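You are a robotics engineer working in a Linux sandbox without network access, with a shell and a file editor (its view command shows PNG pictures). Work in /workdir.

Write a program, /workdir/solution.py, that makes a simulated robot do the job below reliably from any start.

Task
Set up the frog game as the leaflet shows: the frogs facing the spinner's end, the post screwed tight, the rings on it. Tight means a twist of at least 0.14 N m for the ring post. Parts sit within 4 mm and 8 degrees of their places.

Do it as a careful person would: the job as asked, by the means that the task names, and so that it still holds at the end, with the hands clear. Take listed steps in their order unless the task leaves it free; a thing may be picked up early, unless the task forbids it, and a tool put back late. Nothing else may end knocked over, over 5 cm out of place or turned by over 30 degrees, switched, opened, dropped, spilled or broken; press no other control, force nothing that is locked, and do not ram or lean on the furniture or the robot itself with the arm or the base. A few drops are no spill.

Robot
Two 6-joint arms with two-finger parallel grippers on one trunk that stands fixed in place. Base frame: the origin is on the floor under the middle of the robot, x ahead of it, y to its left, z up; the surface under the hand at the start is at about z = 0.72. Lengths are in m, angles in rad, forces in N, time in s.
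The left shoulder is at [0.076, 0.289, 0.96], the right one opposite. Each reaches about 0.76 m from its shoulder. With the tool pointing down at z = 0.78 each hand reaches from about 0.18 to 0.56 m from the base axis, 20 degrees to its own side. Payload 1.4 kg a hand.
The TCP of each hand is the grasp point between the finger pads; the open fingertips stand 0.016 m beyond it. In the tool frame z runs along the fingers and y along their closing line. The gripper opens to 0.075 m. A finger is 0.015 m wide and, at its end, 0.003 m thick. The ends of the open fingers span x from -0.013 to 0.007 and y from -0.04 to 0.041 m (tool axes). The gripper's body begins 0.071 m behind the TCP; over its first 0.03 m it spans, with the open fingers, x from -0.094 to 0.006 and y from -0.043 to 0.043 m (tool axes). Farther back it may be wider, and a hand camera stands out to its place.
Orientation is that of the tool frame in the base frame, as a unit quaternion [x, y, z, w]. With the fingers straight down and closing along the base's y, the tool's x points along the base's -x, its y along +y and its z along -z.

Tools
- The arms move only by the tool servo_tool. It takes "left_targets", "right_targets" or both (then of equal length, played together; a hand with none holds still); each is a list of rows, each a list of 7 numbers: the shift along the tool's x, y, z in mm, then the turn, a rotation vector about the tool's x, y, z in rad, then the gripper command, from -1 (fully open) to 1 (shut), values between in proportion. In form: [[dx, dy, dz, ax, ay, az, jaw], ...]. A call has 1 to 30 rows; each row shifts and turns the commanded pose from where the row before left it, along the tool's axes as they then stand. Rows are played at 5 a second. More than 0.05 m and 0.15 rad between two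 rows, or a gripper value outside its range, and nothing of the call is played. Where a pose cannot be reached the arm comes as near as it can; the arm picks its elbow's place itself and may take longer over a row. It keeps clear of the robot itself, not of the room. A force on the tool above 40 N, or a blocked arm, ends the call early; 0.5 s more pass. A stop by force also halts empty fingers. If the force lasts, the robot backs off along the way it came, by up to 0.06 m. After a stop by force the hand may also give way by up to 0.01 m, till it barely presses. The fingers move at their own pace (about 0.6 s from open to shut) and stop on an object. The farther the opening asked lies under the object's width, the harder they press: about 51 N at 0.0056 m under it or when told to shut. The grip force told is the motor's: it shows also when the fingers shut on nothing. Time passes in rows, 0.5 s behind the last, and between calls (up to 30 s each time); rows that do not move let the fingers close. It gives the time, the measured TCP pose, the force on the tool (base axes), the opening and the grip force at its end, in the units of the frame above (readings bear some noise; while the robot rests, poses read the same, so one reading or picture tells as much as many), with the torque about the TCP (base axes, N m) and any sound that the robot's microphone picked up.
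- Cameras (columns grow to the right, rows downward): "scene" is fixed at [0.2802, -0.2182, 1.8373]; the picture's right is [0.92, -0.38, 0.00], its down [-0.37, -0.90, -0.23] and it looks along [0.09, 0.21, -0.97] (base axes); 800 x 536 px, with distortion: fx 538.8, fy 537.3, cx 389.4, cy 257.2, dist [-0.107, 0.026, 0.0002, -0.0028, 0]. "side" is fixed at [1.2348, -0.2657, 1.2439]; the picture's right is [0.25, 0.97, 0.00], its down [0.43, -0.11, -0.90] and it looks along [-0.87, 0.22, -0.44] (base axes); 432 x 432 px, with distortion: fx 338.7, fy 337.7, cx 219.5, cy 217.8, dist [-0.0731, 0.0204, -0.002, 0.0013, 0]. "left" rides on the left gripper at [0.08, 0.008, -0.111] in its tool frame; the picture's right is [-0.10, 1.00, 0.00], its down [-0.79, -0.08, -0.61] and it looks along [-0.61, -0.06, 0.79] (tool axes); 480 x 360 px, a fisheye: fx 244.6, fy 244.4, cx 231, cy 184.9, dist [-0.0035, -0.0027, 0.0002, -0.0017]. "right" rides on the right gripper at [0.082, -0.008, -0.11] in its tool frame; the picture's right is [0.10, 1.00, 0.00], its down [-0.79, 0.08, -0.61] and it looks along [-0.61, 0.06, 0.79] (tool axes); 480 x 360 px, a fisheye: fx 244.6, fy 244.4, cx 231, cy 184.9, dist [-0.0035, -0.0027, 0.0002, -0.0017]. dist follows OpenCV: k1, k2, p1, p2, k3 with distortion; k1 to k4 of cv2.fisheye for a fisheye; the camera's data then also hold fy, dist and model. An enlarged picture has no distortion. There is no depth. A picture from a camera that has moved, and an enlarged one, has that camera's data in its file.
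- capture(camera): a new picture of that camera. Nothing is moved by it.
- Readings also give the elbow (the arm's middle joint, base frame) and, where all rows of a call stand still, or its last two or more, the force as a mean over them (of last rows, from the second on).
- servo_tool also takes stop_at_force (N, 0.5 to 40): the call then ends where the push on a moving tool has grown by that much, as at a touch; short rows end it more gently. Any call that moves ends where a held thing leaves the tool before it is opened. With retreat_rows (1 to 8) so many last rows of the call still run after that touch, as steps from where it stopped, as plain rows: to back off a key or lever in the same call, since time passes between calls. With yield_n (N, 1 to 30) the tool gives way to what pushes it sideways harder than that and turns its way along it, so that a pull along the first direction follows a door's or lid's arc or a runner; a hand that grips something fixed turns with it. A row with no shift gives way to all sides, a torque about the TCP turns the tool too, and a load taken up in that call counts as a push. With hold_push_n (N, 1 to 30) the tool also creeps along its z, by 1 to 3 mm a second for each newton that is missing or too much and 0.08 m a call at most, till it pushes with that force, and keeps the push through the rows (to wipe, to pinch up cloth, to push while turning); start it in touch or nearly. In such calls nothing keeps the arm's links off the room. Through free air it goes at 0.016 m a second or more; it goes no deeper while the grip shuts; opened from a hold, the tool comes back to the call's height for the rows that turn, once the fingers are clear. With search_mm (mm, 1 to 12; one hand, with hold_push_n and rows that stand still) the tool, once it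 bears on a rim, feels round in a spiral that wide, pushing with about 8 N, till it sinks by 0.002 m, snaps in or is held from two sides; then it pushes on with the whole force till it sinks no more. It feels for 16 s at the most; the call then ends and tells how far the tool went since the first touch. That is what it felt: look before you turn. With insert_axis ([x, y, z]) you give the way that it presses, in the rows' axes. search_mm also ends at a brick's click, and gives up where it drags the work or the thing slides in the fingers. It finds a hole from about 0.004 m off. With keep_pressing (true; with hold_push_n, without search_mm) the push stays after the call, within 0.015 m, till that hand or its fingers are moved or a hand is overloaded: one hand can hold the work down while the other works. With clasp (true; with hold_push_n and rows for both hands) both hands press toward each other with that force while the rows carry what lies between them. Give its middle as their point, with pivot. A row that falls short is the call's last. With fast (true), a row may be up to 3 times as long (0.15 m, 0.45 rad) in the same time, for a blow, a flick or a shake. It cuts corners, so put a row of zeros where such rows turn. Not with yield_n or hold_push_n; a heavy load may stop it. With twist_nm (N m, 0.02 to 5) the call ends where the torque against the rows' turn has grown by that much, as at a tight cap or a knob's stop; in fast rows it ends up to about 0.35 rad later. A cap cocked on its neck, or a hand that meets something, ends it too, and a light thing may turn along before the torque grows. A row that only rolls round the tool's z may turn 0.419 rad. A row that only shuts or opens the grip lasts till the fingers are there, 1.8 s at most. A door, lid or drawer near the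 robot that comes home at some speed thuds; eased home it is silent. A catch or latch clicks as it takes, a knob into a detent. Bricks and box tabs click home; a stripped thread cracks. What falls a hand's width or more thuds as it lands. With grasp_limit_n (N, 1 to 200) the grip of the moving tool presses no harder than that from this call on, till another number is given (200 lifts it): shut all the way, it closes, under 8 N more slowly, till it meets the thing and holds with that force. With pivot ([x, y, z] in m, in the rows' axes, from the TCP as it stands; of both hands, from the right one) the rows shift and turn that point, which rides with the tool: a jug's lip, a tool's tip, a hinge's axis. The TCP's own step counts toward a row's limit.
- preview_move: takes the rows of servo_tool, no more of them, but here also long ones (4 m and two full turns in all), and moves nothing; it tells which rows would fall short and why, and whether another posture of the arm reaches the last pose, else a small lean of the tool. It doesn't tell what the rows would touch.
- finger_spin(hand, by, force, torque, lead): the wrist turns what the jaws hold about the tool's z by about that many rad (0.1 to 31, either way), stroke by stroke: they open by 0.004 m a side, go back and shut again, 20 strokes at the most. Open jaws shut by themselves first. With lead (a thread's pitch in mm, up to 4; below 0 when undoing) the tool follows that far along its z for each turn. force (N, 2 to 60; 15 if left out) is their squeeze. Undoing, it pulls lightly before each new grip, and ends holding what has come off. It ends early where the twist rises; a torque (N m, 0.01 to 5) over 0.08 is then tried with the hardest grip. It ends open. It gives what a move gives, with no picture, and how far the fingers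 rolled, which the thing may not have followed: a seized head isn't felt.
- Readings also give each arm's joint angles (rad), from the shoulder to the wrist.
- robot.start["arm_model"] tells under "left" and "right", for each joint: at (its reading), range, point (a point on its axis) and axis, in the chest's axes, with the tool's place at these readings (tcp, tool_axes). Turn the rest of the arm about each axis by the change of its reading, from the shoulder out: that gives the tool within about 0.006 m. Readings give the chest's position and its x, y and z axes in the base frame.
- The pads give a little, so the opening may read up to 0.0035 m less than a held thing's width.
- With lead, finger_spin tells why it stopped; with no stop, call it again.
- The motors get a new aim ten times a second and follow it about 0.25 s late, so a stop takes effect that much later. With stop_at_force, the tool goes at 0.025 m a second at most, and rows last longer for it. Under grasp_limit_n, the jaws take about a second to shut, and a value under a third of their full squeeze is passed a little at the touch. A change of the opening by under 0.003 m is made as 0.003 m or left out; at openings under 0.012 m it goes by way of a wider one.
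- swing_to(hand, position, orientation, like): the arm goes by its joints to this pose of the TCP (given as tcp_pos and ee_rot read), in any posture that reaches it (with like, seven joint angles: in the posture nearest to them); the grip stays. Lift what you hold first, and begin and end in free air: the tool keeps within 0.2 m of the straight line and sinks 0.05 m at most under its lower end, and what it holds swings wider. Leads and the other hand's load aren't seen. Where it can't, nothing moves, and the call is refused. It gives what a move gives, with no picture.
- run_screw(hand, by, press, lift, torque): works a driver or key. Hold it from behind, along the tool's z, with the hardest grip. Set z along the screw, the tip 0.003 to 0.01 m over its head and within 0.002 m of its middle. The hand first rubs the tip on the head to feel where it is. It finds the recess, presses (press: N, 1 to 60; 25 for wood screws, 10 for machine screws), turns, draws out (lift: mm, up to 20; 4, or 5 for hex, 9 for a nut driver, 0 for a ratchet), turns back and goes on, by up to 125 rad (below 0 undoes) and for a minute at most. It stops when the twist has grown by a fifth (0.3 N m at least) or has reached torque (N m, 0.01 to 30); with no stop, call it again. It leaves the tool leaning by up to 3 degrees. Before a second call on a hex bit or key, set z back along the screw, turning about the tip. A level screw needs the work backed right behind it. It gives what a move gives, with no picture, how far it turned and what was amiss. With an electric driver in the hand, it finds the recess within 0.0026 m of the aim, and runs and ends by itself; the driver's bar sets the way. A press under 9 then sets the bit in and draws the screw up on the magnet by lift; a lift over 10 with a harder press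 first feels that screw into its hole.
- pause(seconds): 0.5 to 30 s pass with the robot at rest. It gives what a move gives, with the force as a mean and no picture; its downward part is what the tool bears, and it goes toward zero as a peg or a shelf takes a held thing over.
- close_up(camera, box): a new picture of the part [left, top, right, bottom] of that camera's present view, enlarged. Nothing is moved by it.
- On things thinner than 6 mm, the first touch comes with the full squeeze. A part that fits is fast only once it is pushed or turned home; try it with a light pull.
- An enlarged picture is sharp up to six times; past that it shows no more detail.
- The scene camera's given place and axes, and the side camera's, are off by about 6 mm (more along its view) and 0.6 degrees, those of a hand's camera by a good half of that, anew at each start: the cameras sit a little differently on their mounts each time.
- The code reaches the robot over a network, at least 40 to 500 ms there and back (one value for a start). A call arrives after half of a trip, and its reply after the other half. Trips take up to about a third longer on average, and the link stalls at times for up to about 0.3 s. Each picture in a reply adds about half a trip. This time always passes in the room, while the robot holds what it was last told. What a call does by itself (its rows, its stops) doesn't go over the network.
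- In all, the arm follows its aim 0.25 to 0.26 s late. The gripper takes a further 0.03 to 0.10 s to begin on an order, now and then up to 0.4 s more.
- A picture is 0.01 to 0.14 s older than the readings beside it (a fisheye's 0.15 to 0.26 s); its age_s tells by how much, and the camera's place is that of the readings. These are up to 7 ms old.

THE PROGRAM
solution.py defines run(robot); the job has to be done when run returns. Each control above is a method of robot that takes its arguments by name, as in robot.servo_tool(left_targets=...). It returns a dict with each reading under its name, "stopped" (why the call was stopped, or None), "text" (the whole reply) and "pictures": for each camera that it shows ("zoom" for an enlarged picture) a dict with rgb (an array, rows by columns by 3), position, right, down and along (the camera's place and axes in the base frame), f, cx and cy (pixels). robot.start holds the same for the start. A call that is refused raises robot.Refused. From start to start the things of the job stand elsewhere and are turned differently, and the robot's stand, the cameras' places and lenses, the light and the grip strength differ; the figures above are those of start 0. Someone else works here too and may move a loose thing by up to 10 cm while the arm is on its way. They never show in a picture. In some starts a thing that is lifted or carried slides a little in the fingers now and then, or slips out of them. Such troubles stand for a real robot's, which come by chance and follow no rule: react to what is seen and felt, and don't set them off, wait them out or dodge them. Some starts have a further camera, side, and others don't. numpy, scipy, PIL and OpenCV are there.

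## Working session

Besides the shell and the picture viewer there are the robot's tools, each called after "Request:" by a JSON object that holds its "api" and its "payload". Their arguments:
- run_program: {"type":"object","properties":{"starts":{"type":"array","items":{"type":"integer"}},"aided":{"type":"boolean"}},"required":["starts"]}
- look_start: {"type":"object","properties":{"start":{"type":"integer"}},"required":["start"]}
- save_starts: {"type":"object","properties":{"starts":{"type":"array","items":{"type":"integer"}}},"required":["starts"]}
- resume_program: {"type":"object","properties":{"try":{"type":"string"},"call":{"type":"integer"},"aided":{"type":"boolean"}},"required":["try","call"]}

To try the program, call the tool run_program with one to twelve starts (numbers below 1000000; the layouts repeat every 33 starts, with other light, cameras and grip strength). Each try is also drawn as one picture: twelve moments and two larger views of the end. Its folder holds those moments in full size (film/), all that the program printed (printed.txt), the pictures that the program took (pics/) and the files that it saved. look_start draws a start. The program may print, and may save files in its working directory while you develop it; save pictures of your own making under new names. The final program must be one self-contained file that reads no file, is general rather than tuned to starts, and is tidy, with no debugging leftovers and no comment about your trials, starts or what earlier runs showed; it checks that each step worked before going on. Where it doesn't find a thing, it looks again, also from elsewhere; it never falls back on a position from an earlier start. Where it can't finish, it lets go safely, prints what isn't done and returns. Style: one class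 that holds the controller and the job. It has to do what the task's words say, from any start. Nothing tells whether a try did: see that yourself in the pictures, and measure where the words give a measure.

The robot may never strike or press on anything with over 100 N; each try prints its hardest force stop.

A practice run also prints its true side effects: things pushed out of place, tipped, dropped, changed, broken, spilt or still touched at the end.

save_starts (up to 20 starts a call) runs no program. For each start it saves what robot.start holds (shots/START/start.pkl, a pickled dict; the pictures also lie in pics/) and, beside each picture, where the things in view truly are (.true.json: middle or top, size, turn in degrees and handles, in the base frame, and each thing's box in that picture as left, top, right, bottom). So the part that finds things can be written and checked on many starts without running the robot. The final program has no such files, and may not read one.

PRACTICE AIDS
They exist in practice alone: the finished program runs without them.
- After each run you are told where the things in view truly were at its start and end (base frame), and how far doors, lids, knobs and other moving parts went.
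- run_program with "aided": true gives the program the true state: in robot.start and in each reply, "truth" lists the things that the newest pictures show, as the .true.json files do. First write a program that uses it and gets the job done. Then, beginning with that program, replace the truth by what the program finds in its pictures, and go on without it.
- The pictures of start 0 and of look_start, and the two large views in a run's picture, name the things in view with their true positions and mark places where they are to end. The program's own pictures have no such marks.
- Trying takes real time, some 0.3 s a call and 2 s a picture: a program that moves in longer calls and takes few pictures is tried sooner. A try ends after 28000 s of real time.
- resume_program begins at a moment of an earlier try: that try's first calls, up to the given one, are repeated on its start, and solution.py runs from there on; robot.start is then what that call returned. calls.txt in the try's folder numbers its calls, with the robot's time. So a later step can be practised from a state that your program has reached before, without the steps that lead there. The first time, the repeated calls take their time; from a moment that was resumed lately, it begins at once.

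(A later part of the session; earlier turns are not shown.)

```bash
cd /workdir && cat src/e_kinds.py src/f_control.py
```

```text
# ---------------------------------------------------------------- kinds of parts: symmetry, rests and grips

def turns(axis, count):
    return [spin(axis * 2 * np.pi * k / count) for k in range(count)]


def grips(place, closing, width, tilts, down=-Z, floor=None, cost=0.0, spare=16):
    """Tool poses that pinch a part at place (mm), tilted about the closing line by degrees toward the camera.

    With floor, the lowest corner of the fingertips is put at that height. spare is the extra opening.
    """
    found = []
    for y, tilt in itertools.product((closing, -closing), tilts):
        axes = np.array([np.cross(y, down), y, down]).T @ turn(-Y * tilt * DEG)
        at = np.asarray(place, float) - axes @ PAD
        if floor is not None:
            at[2] = floor - (TIP_CORNERS @ axes[2]).min()
        found.append((pose(at * MM, axes), width * MM, min(width + spare, 75) * MM, cost))
    return found


def inside(model, points):
    depth = np.maximum.reduceat(points @ model.planes[:, :3].T + model.planes[:, 3], model.starts, axis=1)
    return depth.min(1) < -0.8 * MM


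def make_kind(name, model, stuff, holds=(), symmetry=(np.eye(4),), rests=((0, 0, 0),), known=0.6, **more):
    """A kind of part. Grips in which the hand would run into the part itself are left out."""
    hands = [hand_points(hand) for hand in HANDS]
    holds = [hold for hold in holds if not any(
        inside(model, apply(hold[0], hand.points + hand.opening * hold[1])).any() for hand in hands)]
    columns = [np.array(column) for column in zip(*holds)] or [None] * 4
    middle = (model.low + model.high) / 2
    rests = [spin(np.array(degrees) * DEG) for degrees in rests]
    rests = [shift(z=-apply(R, model.corners)[:, 2].min()) @ R for R in rests]
    skin = np.r_[model.corners, model.rows[:, :3]]
    skin = skin[np.unique(np.round(skin / (np.ptp(skin, axis=0).max() / 14)), axis=0, return_index=True)[1]]
    return Record(name=name, model=model, stuff=stuff, symmetry=np.array(symmetry), rests=rests, middle=middle, skin=skin,
                  known=known,
                  radius=np.linalg.norm((model.corners - middle)[:, :2], axis=1).max(),
                  grips=columns[0], widths=columns[1], openings=columns[2], costs=columns[3], **more)


def alike(kind, A, B):
    """Whether a part is turned the same way at two poses, but for its symmetry."""
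    return np.einsum('kij,ij->k', (A @ kind.symmetry)[:, :3, :3], B[:3, :3]).max() > 2.99


def resting(kind, T, floor=TABLE, view=None):
    """The pose near T in which a part rests on a level floor; with a view, on the same line of sight."""
    ups = np.array([rest[2, :3] for rest in kind.rests])
    downs = (T @ kind.symmetry)[:, 2, :3]
    k, r = np.unravel_index(np.argmax(downs @ ups.T), (len(downs), len(ups)))
    level = spin(Z * heading(T @ kind.symmetry[k] @ inverse(kind.rests[r]))) @ kind.rests[r] @ inverse(kind.symmetry[k])
    middle = apply(level, kind.middle)
    place = np.r_[apply(T, kind.middle)[:2], floor + middle[2]]
    return pose((on_level(view, apply(T, kind.middle), place[2]) if view else place) - middle) @ level


def make_kinds():
    tilts = range(-30, 81, 8)
    tops = {'divider': [(x, 34) for x in range(-75, 76, 25)],
            'side board': [(-52, 30), (-30, 38), (-5, 47), (20, 57), (45, 63)],
            'back board': [(s * x, z) for s in (1, -1) for x, z in ((10, 102), (40, 97), (62, 88), (73, 72))]}
    kinds = [make_kind(name, shape(board_pieces(name)), BOARDS[name][1],
                       [g for x, z in places for g in grips((x, 0, z), Y, 6, tilts, cost=(x / 90) ** 2)],
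                       turns(Z, 1 if name == 'side board' else 2)) for name, places in tops.items()]
    for name, width, depth in (('large frog', 44, 50), ('small frog', 30, 34)):
        kinds.append(make_kind(name, frog_shape(width, depth), 'brass',
                               grips((0, 0, 0), X, width, tilts, floor=4.5)
                               + grips((0, 0, 0), Y, depth, tilts, floor=4.5, cost=0.2)))
    kinds += [
        make_kind('leg', shape(leg_pieces()), 'wood',
                  grips((0, 0, 58), X, 18, tilts) + grips((0, 0, 58), Y, 18, tilts), turns(Z, 4)),
        make_kind('spinner', spinner_shape(), 'steel', grips((0, 0, 0), X, 54, range(0, 360, 10), spare=14),
                  [a @ b for a in turns(X, 4) for b in turns(Z, 2)], known=0.5),
        make_kind('ring', ring_shape(), 'brass',
                  [g for S in turns(Z, 24)[:12] for g in grips((0, 0, 0), S[:3, 0], 29, range(-24, 50, 8), floor=0.8)],
                  turns(Z, 24)),
        make_kind('post', post_shape(), 'steel',
                  [g for S in turns(Z, 12)[:6] for z in (32, 48) for g in grips((0, 0, z), S[:3, 0], 12,
                                                                              range(-80, 81, 10), spare=20)],
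                  turns(Z, 6), [(0, 97.5, 0), (0, 0, 0)]),
        make_kind('deck', deck_shape(), 'green', grips((0, -48, 11), X, 45, tilts)),
        make_kind('tray', tray_shape(), 'wood'),
        make_kind('rack', shape(rack_pieces()), 'pale'),
        make_kind('full rack', shape(rack_pieces() + [p for name, y in RACKED for p in board_pieces(name, y, 6)]), 'pale'),
        make_kind('leg rack', shape(leg_rack_pieces()), 'pale', symmetry=turns(Z, 2)),
        make_kind('full leg rack', shape(leg_rack_pieces() + [p for x in LEG_SLOTS for p in leg_pieces(x, 5)]), 'pale')]
    return {kind.name: kind for kind in kinds}


def at(x, y, z, yaw=0):
    return pose(np.array([x, y, z]) * MM, turn(Z * yaw * DEG))


# The leaflet's steps: the part, what it goes on, and its place there.
STEPS = ([('divider', 'tray', at(x, 0, 8, 90)) for x in (-32, 32)]
         + [('leg', 'tray', at(x, y, 8)) for x, y in CORNERS]
         + [('post', 'tray', at(*STUD)), ('deck', 'tray', at(0, 0, 96)), ('large frog', 'deck', at(0, 36, 0))]
         + [('small frog', 'deck', at(x, 40, 0)) for x in (-60, 60)]
         + [('spinner', 'deck', at(0, -48, 18.4)), ('back board', 'deck', at(0, 85, 0))]
         + [('side board', 'deck', at(x, 0, 0, 90)) for x in (-103, 103)]
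         + [('ring', 'tray', at(*STUD + Z * (13.4 + 9 * k))) for k in range(4)])

HOVER, LET_GO, SHORT = 35 * MM, 10 * MM, 3.5 * MM

# How a part enters its socket: the depth and half of its foot in mm, and its lean along x and y in degrees.
ENTRIES = {'divider': (28, (91, 3), (1.2, 8)), 'back board': (20, (85, 3), (1.5, 8)), 'side board': (12, (65, 3), (2, 8)),
           'leg': (28, (9, 9), (5, 5)), 'large frog': (6, (22, 25), (2.5, 2.5)), 'small frog': (6, (15, 17), (3.5, 3.5))}


# ---------------------------------------------------------------- heights over the table

CELL = 2 * MM
MAP_LOW, MAP_SIZE = np.array([0.0, -0.8]), np.array([500, 800])
BERTHS = (2 * MM, 5 * MM, 11 * MM)


def relief(model, T):
    """The top of a model at T: the first map cell under it and the heights from there on."""
    corners = apply(T, model.corners)
    first = np.clip(((corners[:, :2].min(0) - MAP_LOW) / CELL).astype(int) - 1, 0, MAP_SIZE - 1)
    last = np.clip(((corners[:, :2].max(0) - MAP_LOW) / CELL).astype(int) + 2, first + 1, MAP_SIZE)
    grid = np.stack(np.meshgrid(*map(np.arange, first, last), indexing='ij'), -1)
    back = inverse(T)
    feet = apply(back, np.c_[(grid.reshape(-1, 2) + 0.5) * CELL + MAP_LOW, np.zeros(grid.size // 2)])
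    up = back[:3, 2]
    rate = model.planes[:, :3] @ up + 1e-9
    cut = -(feet @ model.planes[:, :3].T + model.planes[:, 3] - 0.3 * MM) / rate
    enter = np.maximum.reduceat(np.where(rate < 0, cut, 0), model.starts, axis=1)
    leave = np.minimum.reduceat(np.where(rate > 0, cut, 2), model.starts, axis=1)
    top = np.where(enter < leave, leave, 0).max(1)
    for middle, axes, _ in model.eggs:
        p, d = np.linalg.solve(axes, (feet - middle).T).T, np.linalg.solve(axes, up)
        root = (p @ d) ** 2 - (d @ d) * (np.sum(p * p, 1) - 1)
        top = np.maximum(top, np.where(root > 0, (np.sqrt(np.abs(root)) - p @ d) / (d @ d), 0))
    return first, top.reshape(grid.shape[:2]).astype(np.float32)


def height_maps(reliefs):
    """Heights of all things, widened by each of the BERTHS."""
    heights = np.full(MAP_SIZE, TABLE, np.float32)
    for (i, j), top in reliefs:
        part = heights[i:i + top.shape[0], j:j + top.shape[1]]
        np.maximum(part, top, out=part)
    sizes = [2 * int(round(berth / CELL + 0.01)) + 1 for berth in BERTHS]
    return [cv2.dilate(heights, cv2.getStructuringElement(cv2.MORPH_ELLIPSE, (n, n))) for n in sizes]


def headroom(maps, points):
    """How far points lie over each of the height maps."""
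    cells = np.clip(((points[..., :2] - MAP_LOW) / CELL).astype(int), 0, MAP_SIZE - 1)
    index = cells[..., 0] * MAP_SIZE[1] + cells[..., 1]
    return np.array([points[..., 2] - heights.ravel()[index] for heights in maps])


class FrogGame:
    """The controller and the job."""

    def __init__(self, robot):
        self.robot = robot
        self.kinds = make_kinds()
        self.lenses = robot.start['pictures']
        self.scene = camera_told(self.lenses['scene'])
        self.arms = [self.make_arm(hand) for hand in HANDS]
        self.things = []
        self.plate = relief(shape([box((0, 135), (-430, 430), (0, 915), 'black', edges=False)]), np.eye(4))
        self.read(robot.start)
        for arm in self.arms:
            self.resync(arm)

    # ------------------------------------------------------------ the arms

    def make_arm(self, hand):
        told = pose_read(self.robot.start, hand)
        return Record(hand=hand, offsets=np.zeros(6), base=np.zeros(3), bias=np.zeros(6), opening=OPEN, held=None,
                      mount=inverse(told) @ camera_told(self.lenses[hand]), mount_support=0.0,
                      body=hand_points(hand), parked=False)

    def read(self, reply):
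        self.reply = reply
        for arm in self.arms:
            if arm.hand + '_tcp_pos' in reply:
                arm.q = (joints_read(reply, arm.hand) + arm_joints(arm.hand, pose_read(reply, arm.hand))[0]) / 2
                arm.width = reply[arm.hand + '_gripper_width']
        return reply

    def resync(self, arm):
        """Takes the arm's command to stand where the arm is."""
        arm.aim, arm.slack, arm.load, arm.force = arm.q, np.zeros(6), np.zeros(6), np.zeros(3)
        arm.command = arm_chain(arm.hand, arm.q + arm.bias)[0]

    def tool(self, arm, q=None):
        """The true pose of the tool, as far as the arm is calibrated."""
        return pose(arm.base) @ arm_chain(arm.hand, (arm.q if q is None else q) + arm.offsets)[0]

    def joints(self, arm, T):
        return arm_joints(arm.hand, pose(-arm.base) @ T, arm.offsets)

    def rows(self, arm, aims, loads, openings):
        """Rows that take the joints through aims, leading by their friction and by the loads they are to bear."""
        rows = []
        for q, load, opening in zip(aims, loads, openings):
            arm.slack = np.clip(arm.slack + 10 * (q + load - arm.aim - arm.load), -PLAY, PLAY)
            command = arm_chain(arm.hand, q + arm.bias + arm.slack + load)[0]
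            start, count = arm.command, max(1, int(np.ceil(row_length(arm.command, command) / 1.1)))
            for k in range(count):
                step = gap(arm.command, blend(start, command, (k + 1) / count))
                arm.command = nudge(arm.command, step)
                rows.append([float(v) for v in (*step[:3] / MM, *step[3:], np.clip(1 - 2 * opening / OPEN, -1, 1))])
            arm.aim, arm.load, arm.opening = q, load, opening
        return rows

    def play(self, arm, aims, loads=None, openings=None):
        loads = np.zeros((len(aims), 6)) if loads is None else loads
        openings = np.broadcast_to(arm.opening if openings is None else openings, len(aims))
        self.send(arm, self.rows(arm, aims, loads, openings))

    def send(self, arm, rows):
        arm.parked = False
        for first in range(0, len(rows), 30):
            reply = self.read(self.robot.servo_tool(**{arm.hand + '_targets': rows[first:first + 30]}))
            if reply['stopped']:
                self.resync(arm)
                raise RuntimeError(f"the {arm.hand} arm was stopped: {reply['stopped']}")

    def learn(self, arm):
        """After a move through free air: puts what the joints missed down to their load."""
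        miss = arm.aim - arm.q
        change = np.clip(miss - 0.7 * np.clip(miss, -0.005, 0.005), -0.06, 0.06)
        arm.bias = arm.bias + change
        arm.slack = np.clip(arm.slack + miss - change, -PLAY, PLAY)
        arm.aim = arm.q

    def follow(self, arm, path, speed=1.0, opening=None, free=True):
        """Moves along a path of joint angles from the present aim on; speed is in longest rows, for all or each."""
        path = np.array([arm.aim, *path])
        tools = [arm_chain(arm.hand, q)[0] for q in path]
        way = np.cumsum(np.r_[0, np.array([row_length(a, b) + 1e-9 for a, b in zip(tools, tools[1:])]) / speed])
        ends = paced(way[-1])
        self.play(arm, np.array([np.interp(ends, way, column) for column in path.T]).T, openings=opening)
        if free:
            self.learn(arm)

    def line(self, arm, *goals):
        """The joint path along straight lines through tool poses."""
        tools, start = [], self.tool(arm, arm.aim)
        for goal in goals:
            count = int(3 * row_length(start, goal)) + 1
            tools += [pose(start[:3, 3] + (goal - start)[:3, 3] * share, blend(start, goal, share)[:3, :3])
                      for share in np.arange(1, count + 1) / count]
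            start = goal
        path, room = self.joints(arm, np.array(tools))
        if room.min() < -0.04:
            raise RuntimeError(f'the {arm.hand} arm cannot reach along its way')
        return path

    def glide(self, arm, *goals, **how):
        self.follow(arm, self.line(arm, *goals), **how)

    def settle(self, arm, goal, within):
        """Brings the tool to a pose in free air, to within so many metres."""
        for _ in range(4):
            miss = gap(self.tool(arm), goal)
            if np.linalg.norm(miss[:3]) + 0.04 * np.linalg.norm(miss[3:]) < within:
                return
            self.glide(arm, goal, speed=0.5)

    def jaws(self, arm, opening):
        arm.opening = opening
        self.send(arm, [[0.0] * 6 + [float(1 - 2 * opening / OPEN)]])

    def press(self, arm, point, *stages):
        """Takes the held part through stages, each a pose, a force that its point is to exert, and a count of rows."""
        aims, loads = [], []
        start, back = self.tool(arm, arm.aim) @ arm.grip, inverse(arm.grip)
        for goal, force, count in stages:
            for share in np.arange(1, count + 1) / count:
                T = blend(start, goal, share)
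                aims.append(self.joints(arm, T @ back)[0])
                slopes = arm_slopes(arm.hand, aims[-1] + arm.offsets, apply(T, point) - arm.base)
                loads.append(slopes[:3].T @ (arm.force + share * (force - arm.force)) / STIFFNESS)
            start, arm.force = goal, force
        self.play(arm, aims, loads)

    def relax(self, arm, opening=None):
        """Takes all push off the arm where it stands, and then sets its jaws."""
        arm.aim, arm.slack, arm.load, arm.force = arm.q, np.zeros(6), np.zeros(6), np.zeros(3)
        self.play(arm, [arm.q] * 2, openings=[arm.opening, arm.opening if opening is None else opening])

    def maps(self, without=()):
        """Height maps of all that stands on the table, and of the robot's own shoulder plate."""
        reliefs = [self.plate]
        for thing in self.things:
            if not any(thing is other for other in (*without, *[arm.held for arm in self.arms])):
                if thing.relief is None or np.abs(gap(thing.relief[0], thing.T)).max() > 0.001:
                    thing.relief = thing.T, relief(thing.kind.model, thing.T)
                reliefs.append(thing.relief[1])
        return height_maps(reliefs)

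    def clearance(self, arm, tools, maps, openings=None, load=None):
        """The least room under the hand at each tool pose, for each berth; load are more points that ride along."""
        openings = np.broadcast_to(arm.opening if openings is None else openings, len(tools))
        points, margin = arm.body.points + arm.body.opening * openings[:, None, None], arm.body.margin
        if load is not None:
            points = np.concatenate([points, np.broadcast_to(load, (len(tools), *load.shape))], 1)
            margin = np.r_[margin, np.zeros(len(load))]
        return (headroom(maps, points @ tools[:, :3, :3].transpose(0, 2, 1) + tools[:, None, :3, 3]) - margin).min(-1)

    def travel(self, arm, goal, opening=None):
        """Takes the tool to a far pose: up out of the things, over them by the joints, and down."""
        maps = self.maps()
        load = apply(arm.grip, arm.held.kind.skin) if arm.held else None
        widest = max(arm.opening, opening or 0)

        def room_along(path):
            return self.clearance(arm, np.array([self.tool(arm, q) for q in path]), maps, widest, load)[2]

        def ascent(T):
            path, room = self.joints(arm, np.array([shift(z=z) @ T for z in np.arange(0, 0.2, 0.008)]))
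            done = (room_along(path) > 0.015) | (np.r_[room[1:], -1] < min(room[0], 0.03))
            return path[:np.argmax(done) + 1]

        def raised(q, angle):
            return np.clip(q + angle * np.array([0, -1, 0, 1, 0, 0]), np.minimum(JOINT_LOW, q), np.maximum(JOINT_HIGH, q))

        up, down = ascent(self.tool(arm, arm.aim)), ascent(goal)[::-1]
        count = int(np.abs(down[0] - up[-1]).max() / 0.04) + 2
        best = None
        for a, b in sorted(itertools.product((0, 0.06, 0.14, 0.28, 0.5), repeat=2), key=sum):
            over = np.linspace(raised(up[-1], a), raised(down[0], b), count)
            room = room_along(over)
            wanted = np.minimum(0.012 + 0.012 * np.minimum(np.arange(count), np.arange(count)[::-1]), 0.03)
            if best is None or (room - wanted).min() > best[0]:
                best = (room - wanted).min(), over
            if best[0] >= 0:
                break
        over = best[1]
        path = np.concatenate([up, np.linspace(up[-1], over[0], 4), over, np.linspace(over[-1], down[0], 4), down])
        self.follow(arm, path, np.interp(room_along(path), (0.005, 0.03), (0.4, 1.0)), opening)

    def park(self, arm):
        if not arm.parked:
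            side = SIDE[arm.hand]
            self.travel(arm, pose((0.15, 0.53 * side, 1.02), turn(Z * side * 1.2) @ turn(-Y * 0.3) @ DOWN))
            arm.parked = True

    def take_over(self, arm):
        """Makes way for an arm."""
        for other in self.arms:
            if other is not arm:
                self.park(other)
```

```bash
cd /workdir && cat src/g_look.py
```

```text
    # ------------------------------------------------------------ looking

    def shoot(self, arm, points):
        """An enlarged picture of these points, by an arm's camera or, with no arm, by the scene camera."""
        name = arm.hand if arm else 'scene'
        camera = self.tool(arm) @ arm.mount if arm else self.scene
        reply = self.robot.close_up(camera=name, box=zoom_box(self.lenses[name], apply(inverse(camera), points)))
        return make_view(reply['pictures']['zoom'], camera)

    def screens(self, arm, without=()):
        """All that may hide something from a camera."""
        found = [(thing.kind.model, thing.T) for thing in self.things if not any(thing is t for t in without)]
        if arm:
            found.append((fingers_shape(round(max(arm.width, 0) / MM * 2) / 2), self.tool(arm)))
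        return found

    def add(self, name, T):
        self.things.append(Record(kind=self.kinds[name], T=T, relief=None, placed=name == 'tray'))
        return self.things[-1]

    def update(self, thing, seen, about):
        """Shifts and turns a thing on its level to where a point of it was seen; the game moves as one."""
        before, after = apply(thing.T, about), apply(seen, about)
        change = shift(*after[:2]) @ spin(Z * turn_of(seen @ thing.T.T)[2]) @ shift(*-before[:2])
        for other in self.things:
            if other is thing or (thing.placed and other.placed):
                other.T = change @ other.T

    def locate(self, arm, view, thing, reach, tilt=0.5):
        """Fits a standing thing within reach of where it is thought to be."""
        kind = thing.kind
        step = np.degrees(0.005 / kind.radius)
        count = int(min(reach / 0.008, 180 / step))
        screens = self.screens(arm, [thing])
        fit = hunt(view, kind.model, turned(thing.T, step * np.arange(-count, count + 1), kind.middle), reach,
                   spread((5, 5, 1.5), (tilt, tilt, step)), screens, step)
        fit.good = fit.support > kind.known and fit.count > 25
        self.note('locate ' + kind.name, view, kind.model, fit, screens, off=gap(thing.T, fit.T) / ([MM] * 3 + [DEG] * 3))
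        return fit

    def find_large(self, view, name, middle, height, yaw):
        """Finds a large thing in the scene camera's overview: first about where it is looked for, then all over."""
        model = self.kinds[name].model
        screens = self.screens(None)
        for places, angles in (([(0, -0.1), (0, 0.1)], np.arange(-25, 26, 5)),
                               (itertools.product((-0.12, 0.12), (-0.45, -0.15, 0.15, 0.45)), np.arange(0, 360, 5))):
            guesses = [T for place in places for T in turned(pose((*np.add(middle, place), height)), yaw + angles)]
            fit = hunt(view, model, guesses, 0.17, spread((30, 30, 8), (0.6, 0.6, 8)), screens, 5)
            if fit.support > 0.42:
                close = self.shoot(None, around(apply(fit.T, model.corners), 0.03))
                fit = refine(close, model, fit.T, fit.T, spread((10, 10, 8), (0.6, 0.6, 2)), screens, (6, 4, 2, 1.3, 0.8))
                if fit.support > 0.55:
                    return upright(pose(on_level(close, fit.T[:3, 3], height), fit.T[:3, :3]))
        raise RuntimeError(f'the {name} was not found')

    def survey(self):
        """Finds the tray, the deck and the two racks with what stands in them."""
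        view = self.shoot(None, np.array(list(itertools.product((0.22, 0.7), (-0.45, 0.58), [TABLE]))))
        self.tray = self.add('tray', self.find_large(view, 'tray', (0.48, 0.05), TABLE, -90))
        middle = self.tray.T[:2, 3]
        self.deck = self.add('deck', self.find_large(view, 'deck', middle + (0, 0.3), TABLE + 30 * MM, -90))
        rack = self.add('rack', self.find_large(view, 'full rack', middle + (0.05, -0.25), TABLE, 0))
        for name, y in RACKED:
            self.add(name, rack.T @ shift(0, y * MM, 6 * MM))
        rack = self.add('leg rack', self.find_large(view, 'full leg rack', middle + (-0.15, 0.27), TABLE, -90))
        for x in LEG_SLOTS:
            self.add('leg', rack.T @ shift(x * MM, 0, 5 * MM))

    def spot(self, view, screens, wanted):
        """Adds the things that a picture shows loose on the table, of the wanted kinds, and strikes them off."""
        for stuff in sorted({self.kinds[name].stuff for name in wanted}):
            radii = [self.kinds[name].radius for name in wanted if self.kinds[name].stuff == stuff]
            for ray in seeds(view, stuff, max(min(radii), 0.018), screens)[:2 + len(radii)]:
                best, enough = None, 0.68
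                for name in dict.fromkeys(wanted):
                    kind = self.kinds[name]
                    if kind.stuff == stuff and (best is None or best[1].support < enough):
                        fit = self.fit_on_table(view, kind, ray, screens)
                        if fit.share > 0.45 and fit.support > kind.known + 0.3 * (1 - fit.share) and (
                                best is None or fit.support > best[1].support):
                            best = name, fit
                if best:
                    wanted.remove(best[0])
                    thing = self.add(best[0], best[1].T)
                    thing.T = resting(thing.kind, thing.T, view=view)
                    screens = screens + [(thing.kind.model, thing.T)]
                    self.note('spot ' + best[0], view, thing.kind.model, best[1], at=thing.T[:3, 3] / MM)

    def fit_on_table(self, view, kind, ray, screens):
        """The best fit of a kind, in any of its rests and turned any way, about where a ray meets the table."""
        fits = []
        for rest in kind.rests:
            middle = apply(rest, kind.middle)
            place = on_level(view, view.camera[:3, 3] + ray, TABLE + middle[2])
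            if not framed(view, place, 0.02):
                return NO_FIT
            period = next((a for a in (15, 60, 90, 180) if alike(kind, rest, spin(Z * a * DEG) @ rest)), 360)
            step = period / np.ceil(period * DEG * kind.radius / 0.007)
            guesses = turned(pose(place - middle) @ rest, np.arange(0, period, step), kind.middle)
            fits.append(hunt(view, kind.model, guesses, 0.02, spread((10, 10, 4), (1.5, 1.5, 10)), screens, step))
        return max(fits, key=lambda fit: fit.support)

    def search(self, wanted, focus):
        """Looks for loose things of these kinds, from the focus outward: by the scene camera, then by the hands'."""
        wanted = list(wanted)
        for arm in self.arms:
            self.park(arm)
        spots = np.array(list(itertools.product(np.arange(0.2, 0.77, 0.02), np.arange(-0.56, 0.6, 0.02), [TABLE + 0.01])))
        spots = spots[headroom(self.maps(), spots)[2] > 0]
        far = np.linalg.norm(spots[:, :2] - focus, axis=1)
        left, behind = np.ones(len(spots), bool), ~self.in_sight(spots, self.scene[:3, 3])
        while wanted and left.any():
            near = left & (np.linalg.norm(spots - spots[left][np.argmin(far[left])], axis=1) < 0.2)
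            middle = spots[near].mean(0)
            view = self.shoot(None, around(middle, 0.17))
            self.spot(view, self.screens(None), wanted)
            left &= ~framed(view, spots, 0.035) & (np.linalg.norm(spots - middle, axis=1) > 0.1)
            if np.count_nonzero(left & (far < 0.36)) < 12 or not wanted:
                break
        for left in (behind & (far < 0.45), np.ones(len(spots), bool)):
            for _ in range(6):
                if wanted and left.any():
                    crowd = (np.linalg.norm(spots[left, None] - spots[left], axis=2) < 0.07).sum(1)
                    middle = spots[left][np.argmax(crowd * (1 - far[left]))]
                    left = left & (np.linalg.norm(spots - middle, axis=1) > 0.05)
                    arm = self.go_and_see(around(middle, 0.04), 0.28)
                    if arm:
                        view = self.shoot(arm, around(middle, 0.15))
                        self.spot(view, self.screens(arm), wanted)
                        left &= ~(framed(view, spots, 0.035) & self.in_sight(spots, view.camera[:3, 3]))
        return wanted

    def in_sight(self, points, eye, without=()):
        seen = np.ones(len(points), bool)
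        for model, T in self.screens(None, without):
            seen &= ~hidden(model, apply(inverse(T), points), apply(inverse(T), eye), 2 * MM)
        return seen

    def go_and_see(self, points, distance, arms=None, without=(), avoid=()):
        """Takes a hand's camera to where it sees most of these points; gives that arm, if there is one."""
        options = []
        for arm in arms or self.arms:
            tools, joints = self.viewpoints(arm, points.mean(0), (distance, 1.25 * distance))
            costs = 0.3 * np.abs(joints - arm.q).max(1) + 3 * (1 + (tools[:, :3, :3] @ SIGHT)[:, 2])
            for k in np.argsort(costs)[:60:2]:
                eye = (tools[k] @ arm.mount)[:3, 3]
                unseen = 1 - self.in_sight(points, eye, without).mean()
                again = sum(np.linalg.norm(eye - old) < 0.08 for old in avoid)
                options.append((costs[k] + 6 * unseen + 3 * again, len(options), arm, tools[k]))
        if options:
            _, _, arm, tool = min(options)
            self.take_over(arm)
            self.travel(arm, tool)
            return arm

    def viewpoints(self, arm, point, distances, margin=0.03, sight=SIGHT):
        """Tool poses in free air from which a line of sight of the arm's camera meets a point, and their joints."""
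        toward = point - arm_base(arm.hand)
        swing = turn(Z * np.arctan2(toward[1], toward[0]))
        tools = []
        for tilt, lean, roll in itertools.product(range(0, 61, 15), (-24, 0, 24), range(-100, 101, 25)):
            axes = swing @ turn(-Y * tilt * DEG) @ turn(X * lean * DEG) @ turn(Z * roll * DEG) @ DOWN
            tools += [pose(point - axes @ (arm.mount[:3, 3] + distance * sight), axes) for distance in distances]
        tools = np.array(tools)
        q, room = self.joints(arm, tools)
        good = (room > 0.12) & ((tools[:, :3, :3] @ sight)[:, 2] < -0.6)
        good[good] = self.clearance(arm, tools[good], self.maps(), OPEN)[2] > margin
        return tools[good], q[good]

    def fit_mount(self, arm):
        """Finds how the hand's camera truly sits, from where it sees the fingers."""
        tool, model = self.tool(arm), fingers_shape(round(arm.width / MM * 2) / 2)
        view = self.shoot(arm, apply(tool, around(model.rows[:, :3], 0.008)))
        fits = [hunt(view, model, [pose(view.camera[:3, 2] * depth * MM) @ tool], 6 * MM, spread(3, 0.4), level=False)
                for depth in (-6, -3, 0, 3, 6)]
        fit = max(fits, key=lambda fit: fit.support)
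        self.note('mount', view, model, fit, at=(inverse(fit.T) @ view.camera)[:3, 3] / MM)
        if fit.support > arm.mount_support:
            arm.mount, arm.mount_support = inverse(fit.T) @ view.camera, fit.support

    def solve_offsets(self, arm, sightings):
        """Fits the joints' offsets and the shoulder's place to camera poses; gives each sighting's misfit."""
        weight = 1 / np.repeat((1.2 * MM, 0.25 * DEG), 3)
        for _ in range(4):
            info = np.diag(1 / np.repeat((0.05, 0.015), (6, 3)) ** 2)
            pull, misfits = -info @ np.r_[arm.offsets, arm.base], []
            for q, camera in sightings:
                tool, seen = self.tool(arm, q), camera @ inverse(arm.mount)
                miss = weight * np.r_[(seen - tool)[:3, 3], turn_of(seen @ tool.T)]
                J = weight[:, None] * np.c_[arm_slopes(arm.hand, q + arm.offsets, tool[:3, 3] - arm.base), np.eye(6, 3)]
                info, pull = info + J.T @ J, pull + J.T @ miss
                misfits.append(np.linalg.norm(miss))
            step = np.linalg.solve(info, pull)
            arm.offsets, arm.base = arm.offsets + step[:6], arm.base + step[6:]
        return info, misfits

    def calibrate(self, arm):
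        """Finds the errors of an arm's readings by looking at the tray from several sides."""
        self.take_over(arm)
        tray, sightings, tried = self.tray, [], []
        middle = apply(tray.T, (0, 0, 20 * MM))
        weight = 1 / np.repeat((1.2 * MM, 0.25 * DEG), 3)
        while len(tried) < 9:
            info, misfits = self.solve_offsets(arm, sightings)
            if len(sightings) >= 4:
                self.note('misfits', m=np.array(misfits))
                if max(misfits) < 6 and arm.mount_support > 0.55:
                    return
                del sightings[int(np.argmax(misfits))]
                continue
            for_mount = bool(sightings) and arm.mount_support < 0.85
            if for_mount:
                tools, joints = self.viewpoints(arm, middle - 12 * MM * Z, (0.23, 0.26), sight=unit(-arm.mount[:3, 3]))
            else:
                tools, joints = self.viewpoints(arm, middle, (0.25, 0.3), 0.05)
            gains = []
            for T, q in zip(tools, joints):
                J = weight[:, None] * np.c_[arm_slopes(arm.hand, q, T[:3, 3]), np.eye(6, 3)]
                gains.append(np.linalg.slogdet(info + J.T @ J)[1] - 0.6 * np.abs(q - arm.q).max()
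                             - 9 * sum(np.abs(q - old).max() < 0.3 for old in tried))
            best = int(np.argmax(gains))
            tried.append(joints[best])
            self.travel(arm, tools[best], 52 * MM)
            if for_mount:
                self.fit_mount(arm)
            view = self.shoot(arm, apply(tray.T, tray.kind.model.corners))
            fit = hunt(view, tray.kind.model, turned(tray.T, (-8, -4, 0, 4, 8)), 0.06, spread(20, 4),
                       self.screens(arm, [tray]), 4, level=False)
            self.note('cal', view, tray.kind.model, fit)
            if fit.support > 0.6 and fit.share > 0.25:
                sightings.append((arm.q, tray.T @ inverse(fit.T) @ view.camera))
        raise RuntimeError(f'the {arm.hand} arm could not be calibrated')
```

```bash
cd /workdir && cat src/h_handle.py src/i_job.py dev/hooks.py dev/p3.py build.py
```

```text
    # ------------------------------------------------------------ planning

    def rate(self, arm, tools, openings, lift, maps):
        """What it costs to work at each tool pose, coming from lift above it; infinite where the arm cannot."""
        room = np.minimum(self.joints(arm, tools)[1], self.joints(arm, shift(z=lift) @ tools)[1])
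        costs = np.full(len(tools), np.inf)
        good = np.flatnonzero(room > 0.04)
        if len(good):
            free = self.clearance(arm, tools[good], maps, openings[good]) > 0
            costs[good] = np.where(free[0], 2.0 * ~free[1] + 0.5 * ~free[2] + 0.2 / room[good]
                                   + 2 * (1 + tools[good, 2, 2]), np.inf)
        return costs

    def rate_places(self, arm, kind, places, lift, maps, grips=None, letting_go=False):
        """The cost of each grip (columns) at each place of a part (rows)."""
        grips = np.arange(len(kind.grips)) if grips is None else grips
        openings = kind.widths[grips] + LET_GO if letting_go else kind.openings[grips]
        tools = (np.asarray(places)[:, None] @ kind.grips[grips]).reshape(-1, 4, 4)
        return self.rate(arm, tools, np.tile(openings, len(places)), lift, maps).reshape(len(places), -1)

    def plan(self, thing, step):
        """The cheapest way to begin taking a thing to its place: straight there, or to a rest for a new grip."""
        kind, maps = thing.kind, self.maps([thing])
        goals = step.base.T @ step.place @ step.turns
        picks = [self.rate_places(arm, kind, [thing.T], HOVER, maps)[0] + kind.costs for arm in self.arms]
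        puts = [self.rate_places(arm, kind, goals, step.lift, maps, letting_go=True) + step.costs for arm in self.arms]
        best = Record(cost=np.inf)
        for arm, pick, put in zip(self.arms, picks, puts):
            turn_index, grip = np.unravel_index(np.argmin(pick + put), put.shape)
            cost = pick[grip] + put[turn_index, grip] + 0.3 * arm.parked
            if cost < best.cost:
                best = Record(cost=cost, thing=thing, arm=arm, grip=grip, turn=step.turns[turn_index], rest=None)
        if best.cost > 7 and kind.name not in (*BOARDS, 'deck'):
            best = min(best, self.plan_rest(thing, picks, [put.min(0) for put in puts], maps), key=lambda p: p.cost)
        return best

    def plan_rest(self, thing, picks, puts, maps):
        """The best place on the table to set a thing down, so that it can be taken again by a grip that suits."""
        kind = thing.kind
        spots = self.free_spots(thing)
        rests = np.array([pose(spot) @ S @ rest for spot in spots for S in turns(Z, 12) for rest in kind.rests])
        onward = np.full(len(rests), np.inf)
        for arm, put in zip(self.arms, puts):
            grips = np.argsort(put)[:min(np.isfinite(put).sum(), 24)]
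            if len(grips) and len(rests):
                onward = np.minimum(onward, (self.rate_places(arm, kind, rests, HOVER, maps, grips) + put[grips]).min(1))
        chosen = np.argsort(onward)[:min(np.isfinite(onward).sum(), 150)]
        best = Record(cost=np.inf)
        for arm, pick in zip(self.arms, picks):
            grips = np.flatnonzero(np.isfinite(pick))
            if len(grips) and len(chosen):
                costs = (self.rate_places(arm, kind, rests[chosen], HOVER, maps, grips, letting_go=True)
                         + pick[grips] + onward[chosen, None] + 2)
                k, g = np.unravel_index(np.argmin(costs), costs.shape)
                if costs[k, g] < best.cost:
                    best = Record(cost=costs[k, g], thing=thing, arm=arm, grip=grips[g], rest=rests[chosen[k]])
        return best

    def free_spots(self, thing):
        """Up to 14 roomy spots, well apart, on the part of the table where the kit was laid out."""
        taken = (self.maps([thing])[0] > TABLE + MM) | ~self.mat
        room = cv2.distanceTransform((~taken).astype(np.uint8), cv2.DIST_L2, 5) * CELL
        places = (np.indices(MAP_SIZE).transpose(1, 2, 0) + 0.5) * CELL + MAP_LOW
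        worth = np.where(room > thing.kind.radius + 0.004, np.minimum(room, 0.07) + 0.1 - 0.1 * places[..., 0], 0)
        spots = []
        while len(spots) < 14 and worth.max() > 0:
            spot = places[np.unravel_index(np.argmax(worth), worth.shape)]
            worth[np.linalg.norm(places - spot, axis=2) < 0.05] = 0
            spots.append((*spot, TABLE))
        return spots

    def mark_mat(self):
        """Notes the area among the things as they were found: that much is surely table."""
        corners = np.concatenate([apply(thing.T, thing.kind.model.corners)[:, :2] for thing in self.things])
        self.mat = np.zeros(MAP_SIZE, np.uint8)
        cv2.fillConvexPoly(self.mat, cv2.convexHull(((corners - MAP_LOW) / CELL).astype(np.int32)[:, ::-1].copy()), 1)
        self.mat = self.mat > 0

    # ------------------------------------------------------------ taking and setting down

    def reach_over(self, arm, T, lift):
        """A tool pose raised by lift, or by as much of it as the arm can."""
        tools = np.array([shift(z=z) @ T for z in np.linspace(lift, 0, 9)])
        return tools[np.argmax(self.joints(arm, tools)[1] > 0.03)]

    def take(self, plan):
        """Looks at a thing from over its grip and takes it; False if it lies otherwise than was planned for."""
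        arm, thing = plan.arm, plan.thing
        kind = thing.kind
        grip, width, opening = kind.grips[plan.grip], kind.widths[plan.grip], kind.openings[plan.grip]
        lift = np.clip(apply(thing.T, kind.model.corners)[:, 2].max() + 0.012 - apply(thing.T @ grip, PAD * MM)[2],
                       0.03, 0.065)
        hover = self.reach_over(arm, thing.T @ grip, lift)
        wide = max(opening, 60 * MM)
        self.take_over(arm)
        self.travel(arm, hover, wide if self.clearance(arm, hover[None], self.maps(), wide)[1] > 0 else opening)
        view = self.shoot(arm, around(apply(thing.T, kind.model.corners), 0.02))
        fit = self.locate(arm, view, thing, 0.014, 1.0)
        if not fit.good:
            raise RuntimeError(f'the {kind.name} is not where it was')
        moved = gap(thing.T @ grip, fit.T @ grip)
        self.update(thing, fit.T, grip[:3, 3])
        goal = fit.T @ grip
        if np.linalg.norm(moved[:3]) > 0.015 or np.linalg.norm(moved[3:]) > 0.15 or not np.isfinite(
                self.rate(arm, goal[None], np.array([opening]), 0.02, self.maps([thing]))[0]):
            return False
        self.glide(arm, pose(Z * (hover - goal)[2, 3]) @ goal, speed=0.5, opening=opening)
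        self.glide(arm, goal, speed=0.4)
        self.settle(arm, goal, 1.3 * MM)
        self.note('at grip', miss=gap(goal, self.tool(arm)) / ([MM] * 3 + [DEG] * 3))
        self.jaws(arm, 0.0)
        self.note('shut', width=arm.width / MM, miss=gap(goal, self.tool(arm)) / ([MM] * 3 + [DEG] * 3))
        if not -4 * MM < arm.width - width < 2 * MM:
            self.jaws(arm, opening)
            self.glide(arm, hover, speed=0.5)
            raise RuntimeError(f'the grip missed the {kind.name}')
        arm.grip = inverse(nudge(grip, gap(goal, self.tool(arm)) * (1, 0, 1, 0, 1, 0)))
        arm.held, arm.idle_bias, arm.held_width = thing, arm.bias, width
        thing.placed, thing.height = False, None
        arm.aim = arm.q
        self.glide(arm, self.reach_over(arm, self.tool(arm), 0.04), speed=0.35)
        return True

    def see_held(self, arm, view):
        """Corrects the pose of the held thing in the hand; the pads let it shift along them and turn about their line."""
        kind, tool = arm.held.kind, self.tool(arm)
        pad = apply(inverse(arm.grip), PAD * MM)
        slopes = np.eye(6)
        slopes[:3, 3:] = np.cross(np.eye(3), pad).T
        slopes = np.kron(np.eye(2), arm.grip[:3, :3]) @ slopes
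        trust = slopes.T @ spread((1.5, 0.4, 1.5), (0.5, 1.2, 0.5)) @ slopes
        screens = [(fingers_shape(round(arm.width / MM * 2) / 2), tool)]
        T = tool @ arm.grip
        fit = refine(view, kind.model, T, T, trust, screens, (8, 5, 3, 2, 1.3, 0.8))
        self.note('held ' + kind.name, view, kind.model, fit, screens, off=gap(T, fit.T) / ([MM] * 3 + [DEG] * 3))
        if fit.support > 0.45:
            arm.grip = inverse(tool) @ fit.T
        arm.held.T = tool @ arm.grip

    def let_go(self, arm, T):
        """Opens the hand round a thing that now rests at T, and rises clear of it."""
        thing, arm.held, arm.bias = arm.held, None, arm.idle_bias
        thing.T = T
        self.relax(arm, min(arm.held_width + LET_GO, OPEN))
        lift = apply(T, thing.kind.model.corners)[:, 2].max() + 0.015 - apply(self.tool(arm), PAD * MM)[2]
        arm.aim = arm.q
        self.glide(arm, self.reach_over(arm, self.tool(arm), np.clip(lift, 0.03, 0.07)), speed=0.4)

    def set_down(self, arm, T):
        """Stands the held thing on the table at T."""
        kind = arm.held.kind
        self.travel(arm, shift(z=0.02) @ T @ inverse(arm.grip))
        self.see_held(arm, self.shoot(arm, around(apply(self.tool(arm) @ arm.grip, kind.model.corners), 0.015)))
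        self.glide(arm, shift(z=0.006) @ T @ inverse(arm.grip), speed=0.3)
        self.press(arm, kind.middle, (T, 0 * Z, 2), (T, -1.5 * Z, 2))
        self.let_go(arm, resting(kind, self.tool(arm) @ arm.grip))

    # ------------------------------------------------------------ putting parts in

    def aim_at(self, arm, step, turn_, over):
        """Looks at the held part and at its place, and brings it to over(place); gives the place as this arm sees it."""
        kind = arm.held.kind
        goal = step.base.T @ step.place @ turn_
        for _ in range(3):
            held = apply(self.tool(arm) @ arm.grip, kind.model.corners)
            view = self.shoot(arm, np.r_[held, around(apply(goal, kind.model.corners), 0.03)])
            self.see_held(arm, view)
            fit = self.locate(arm, view, step.base, 0.01, 0.3)
            if not fit.good:
                raise RuntimeError(f'the place of the {kind.name} is not seen')
            self.update(step.base, fit.T, step.place[:3, 3])
            goal = fit.T @ step.place @ turn_
            tool = over(goal) @ inverse(arm.grip)
            way = np.linalg.norm((tool - self.tool(arm))[:2, 3])
            self.glide(arm, tool, speed=0.4)
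            if way < 5 * MM:
                break
        self.settle(arm, tool, 1.5 * MM)
        return goal

    def insert(self, arm, step, turn_, attempt):
        """Puts the held part into its socket corner first: it leans, lands short, slides home and straightens."""
        kind = arm.held.kind
        depth, half, lean = ENTRIES[kind.name]
        depth, half, lean = depth * MM, np.array(half) * MM, np.array(lean) * DEG

        def entering(goal, sides, back, height, share=1.0):
            corner = np.r_[sides * half, 0]
            tilt = spin(share * np.array([-sides[1] * lean[1], sides[0] * lean[0], 0]))
            return goal @ pose(corner + np.r_[-sides * back, height]) @ tilt @ pose(-corner)

        goal = step.base.T @ step.place @ turn_
        ways = np.array(list(itertools.product((1, -1), repeat=2)))
        tools = np.array([entering(goal, sides, SHORT, depth) @ inverse(arm.grip) for sides in ways])
        costs = self.rate(arm, tools, np.full(4, arm.width), 0.01, self.maps())
        sides = ways[np.argsort(costs)[attempt % max(1, np.isfinite(costs).sum())]]
        self.travel(arm, entering(goal, sides, SHORT, depth + 0.012) @ inverse(arm.grip))
        goal = self.aim_at(arm, step, turn_, lambda place: entering(place, sides, SHORT, depth + 0.005))
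        push, foot = goal[:3, :2] @ sides, np.zeros(3)

        def tell(tag):
            self.note(tag, at=gap(goal, self.tool(arm) @ arm.grip) / ([MM] * 3 + [DEG] * 3), sides=sides)
        tell('over')
        first = min(depth - 1.5 * MM, 7 * MM)
        self.press(arm, foot, (entering(goal, sides, SHORT, depth - MM), 0 * Z, 2),
                   (entering(goal, sides, SHORT, depth - 2 * MM), -1.0 * Z, 2))
        tell('landed')
        self.press(arm, foot, (entering(goal, sides, 0, depth - 3 * MM), 1.2 * push - 1.0 * Z, 5))
        tell('slid')
        self.press(arm, foot, (entering(goal, sides, 0, depth - first, 0.0), 0.8 * push - 1.5 * Z, 5))
        tell('straight')
        if (inverse(goal) @ self.tool(arm) @ arm.grip)[2, 3] < depth - 2.5 * MM:
            self.press(arm, foot, (goal, -1.5 * Z, int(depth / 0.006) + 1), (goal, -3 * Z, 2))
            tell('home')
            if (inverse(goal) @ self.tool(arm) @ arm.grip)[2, 3] < max(4 * MM, depth / 4):
                return True
        self.relax(arm)
        self.glide(arm, shift(z=depth + 0.01) @ goal @ inverse(arm.grip), speed=0.3)
        return False

    # ------------------------------------------------------------ the job

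    def make_step(self, name, base, place):
        kind = self.kinds[name]
        depth = ENTRIES[name][0] * MM if name in ENTRIES else 0.015
        return Record(kind=kind, base={'tray': self.tray, 'deck': self.deck}[base], place=place, turns=kind.symmetry,
                      lift=depth + 0.012, costs=np.zeros(len(kind.grips)))

    def fetch(self, step):
        """Gets a part for a step into a hand, with a grip that serves at its place."""
        for _ in range(6):
            loose = [thing for thing in self.things if thing.kind is step.kind and not thing.placed]
            plan = min((self.plan(thing, step) for thing in loose), key=lambda plan: plan.cost)
            if not np.isfinite(plan.cost):
                raise RuntimeError(f'no way was found to take the {step.kind.name} to its place')
            self.note('plan ' + step.kind.name, hand=plan.arm.hand, cost=plan.cost, rest=plan.rest is not None,
                      tilt=np.degrees(np.arccos(-(plan.thing.T @ step.kind.grips[plan.grip])[2, 2])))
            if self.take(plan):
                if plan.rest is None:
                    return plan
                self.set_down(plan.arm, plan.rest)
        raise RuntimeError(f'the {step.kind.name} could not be taken')

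    def do_step(self, step):
        plan = self.fetch(step)
        arm, thing = plan.arm, plan.thing
        for attempt in range(4):
            if self.insert(arm, step, plan.turn, attempt):
                break
        else:
            raise RuntimeError(f'the {step.kind.name} did not go in')
        self.let_go(arm, step.base.T @ step.place @ plan.turn)
        thing.placed = True

    def prepare(self):
        for arm in self.arms:
            self.park(arm)
        self.survey()
        self.search(['ring'] * 4 + ['small frog'] * 2 + ['large frog', 'post', 'spinner'], self.tray.T[:2, 3] - (0.05, 0.27))
        self.mark_mat()
        for arm in self.arms:
            self.calibrate(arm)

import pickle as _pickle, time as _time
np.set_printoptions(precision=2,suppress=True,linewidth=170)
LOG=[]
class Spy:
    def __init__(s,robot): s.r=robot; s.start=robot.start; s.Refused=robot.Refused; s.n=0; s.game=None
    def __getattr__(s,name):
        f=getattr(s.r,name)
        def g(**kw):
            r=f(**kw); s.n+=1
            LOG.append(dict(n=s.n,call=name,kw=kw,reply={k:v for k,v in r.items() if k!='pictures'},
                 arms={a.hand:{k:getattr(a,k,None) for k in('aim','bias','slack','command','offsets','base','mount')} for a in s.game.arms} if s.game else None))
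            return r
        return g
def _draw(view,model,T,screens=(),s=1.5,img=None,col=None):
    im=cv2.resize(view.rgb[...,::-1],None,fx=s,fy=s,interpolation=cv2.INTER_CUBIC) if img is None else img
    e=seen_edges(view,model,T,screens)
    for uv,n,k in zip(e.uv,e.normal,e.kind):
        q=(uv+0.5)*s-0.5;t=n[::-1]*[1,-1]*0.8
        cv2.line(im,tuple(np.round((q-t)*16).astype(int)),tuple(np.round((q+t)*16).astype(int)),col or ((255,0,255) if k else (255,255,0)),1,cv2.LINE_AA,4)
    return im
_trace=open('trace.txt','w')
def trace(*a):
    print(*a,file=_trace,flush=True)
def _note(self,tag,view=None,model=None,fit=None,screens=(),**more):
    n=self.robot.n
    text=' '.join(f'{k}={np.round(v,2) if isinstance(v,(float,np.ndarray)) else v}' for k,v in more.items())
    if fit is not None:text=f'sup={fit.support:.2f} n={fit.count} sh={fit.share:.2f} '+text
    trace(f"[{n} {self.reply['clock']:.0f}s] {tag} {text}")
    if view is not None:
        view.drawn=_draw(view,model,fit.T,screens,img=getattr(view,'drawn',None))
        cv2.imwrite(f'v{n:04d}.jpg',view.drawn)
        _pickle.dump(dict(rgb=view.rgb,f=view.f,centre=view.centre,camera=view.camera,T=fit.T,things=[(t.kind.name,t.T) for t in self.things],
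            arms={a.hand:(self.tool(a),a.width) for a in self.arms}),open(f'v{n:04d}.pkl','wb'))
FrogGame.note=_note
import glob as _glob, io as _io, os as _os, traceback as _tb
class _P(_pickle.Pickler):
    def persistent_id(s,o):
        return s.ids.get(id(o))
class _U(_pickle.Unpickler):
    def persistent_load(s,k): return s.kinds[k]
def checkpoint(g,tag):
    st={k:v for k,v in vars(g).items() if k not in('robot','kinds')};st['reply']={k:v for k,v in g.reply.items() if k!='pictures'}
    with open(f"ck_{g.robot.n:04d}_{tag}_{g.reply['clock']:.2f}.pkl",'wb') as f:
        p=_P(f);p.ids={id(k):n for n,k in g.kinds.items()};p.dump((g.robot.n,tag,st))
    _pickle.dump(LOG,open('log.pkl','wb'));trace(f'== checkpoint {tag} call {g.robot.n} cpu {_time.process_time():.0f}')
def begin(robot):
    spy=Spy(robot);clock=robot.start.get('clock',0)
    if clock>0:
        s=_os.getcwd().split('_start')[-1].split('_')[0]
        f=sorted(_glob.glob(f'/workdir/runs/*_start{s}*/ck_*_{clock:.2f}.pkl'))[-1]
        g=FrogGame.__new__(FrogGame);g.robot=spy;g.kinds=make_kinds()
        u=_U(open(f,'rb'));u.kinds=g.kinds;spy.n,tag,st=u.load();vars(g).update(st);spy.game=g;trace('resumed',f)
        return g,tag
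    g=FrogGame(spy);spy.game=g
    return g,None
STOP=6
def run(robot):
    g,tag=begin(robot)
    try:
        if tag is None:g.prepare();tag=0;checkpoint(g,0)
        for k in range(tag,STOP):
            g.do_step(g.make_step(*STEPS[k]));checkpoint(g,k+1)
    except RuntimeError as e: print('FAILED',e);trace(_tb.format_exc())
    finally:_pickle.dump(LOG,open('log.pkl','wb'))
import sys,glob
src=''.join(open(f).read() for f in sorted(glob.glob('/workdir/src/*.py')))
if len(sys.argv)>1:
    src+='\n\n'+open('/workdir/dev/hooks.py').read()+'\n\n'+open(f'/workdir/dev/{sys.argv[1]}.py').read()
open('/workdir/solution.py','w').write(src)
compile(src,'s','exec');print(src.count('\n'),'lines')
```

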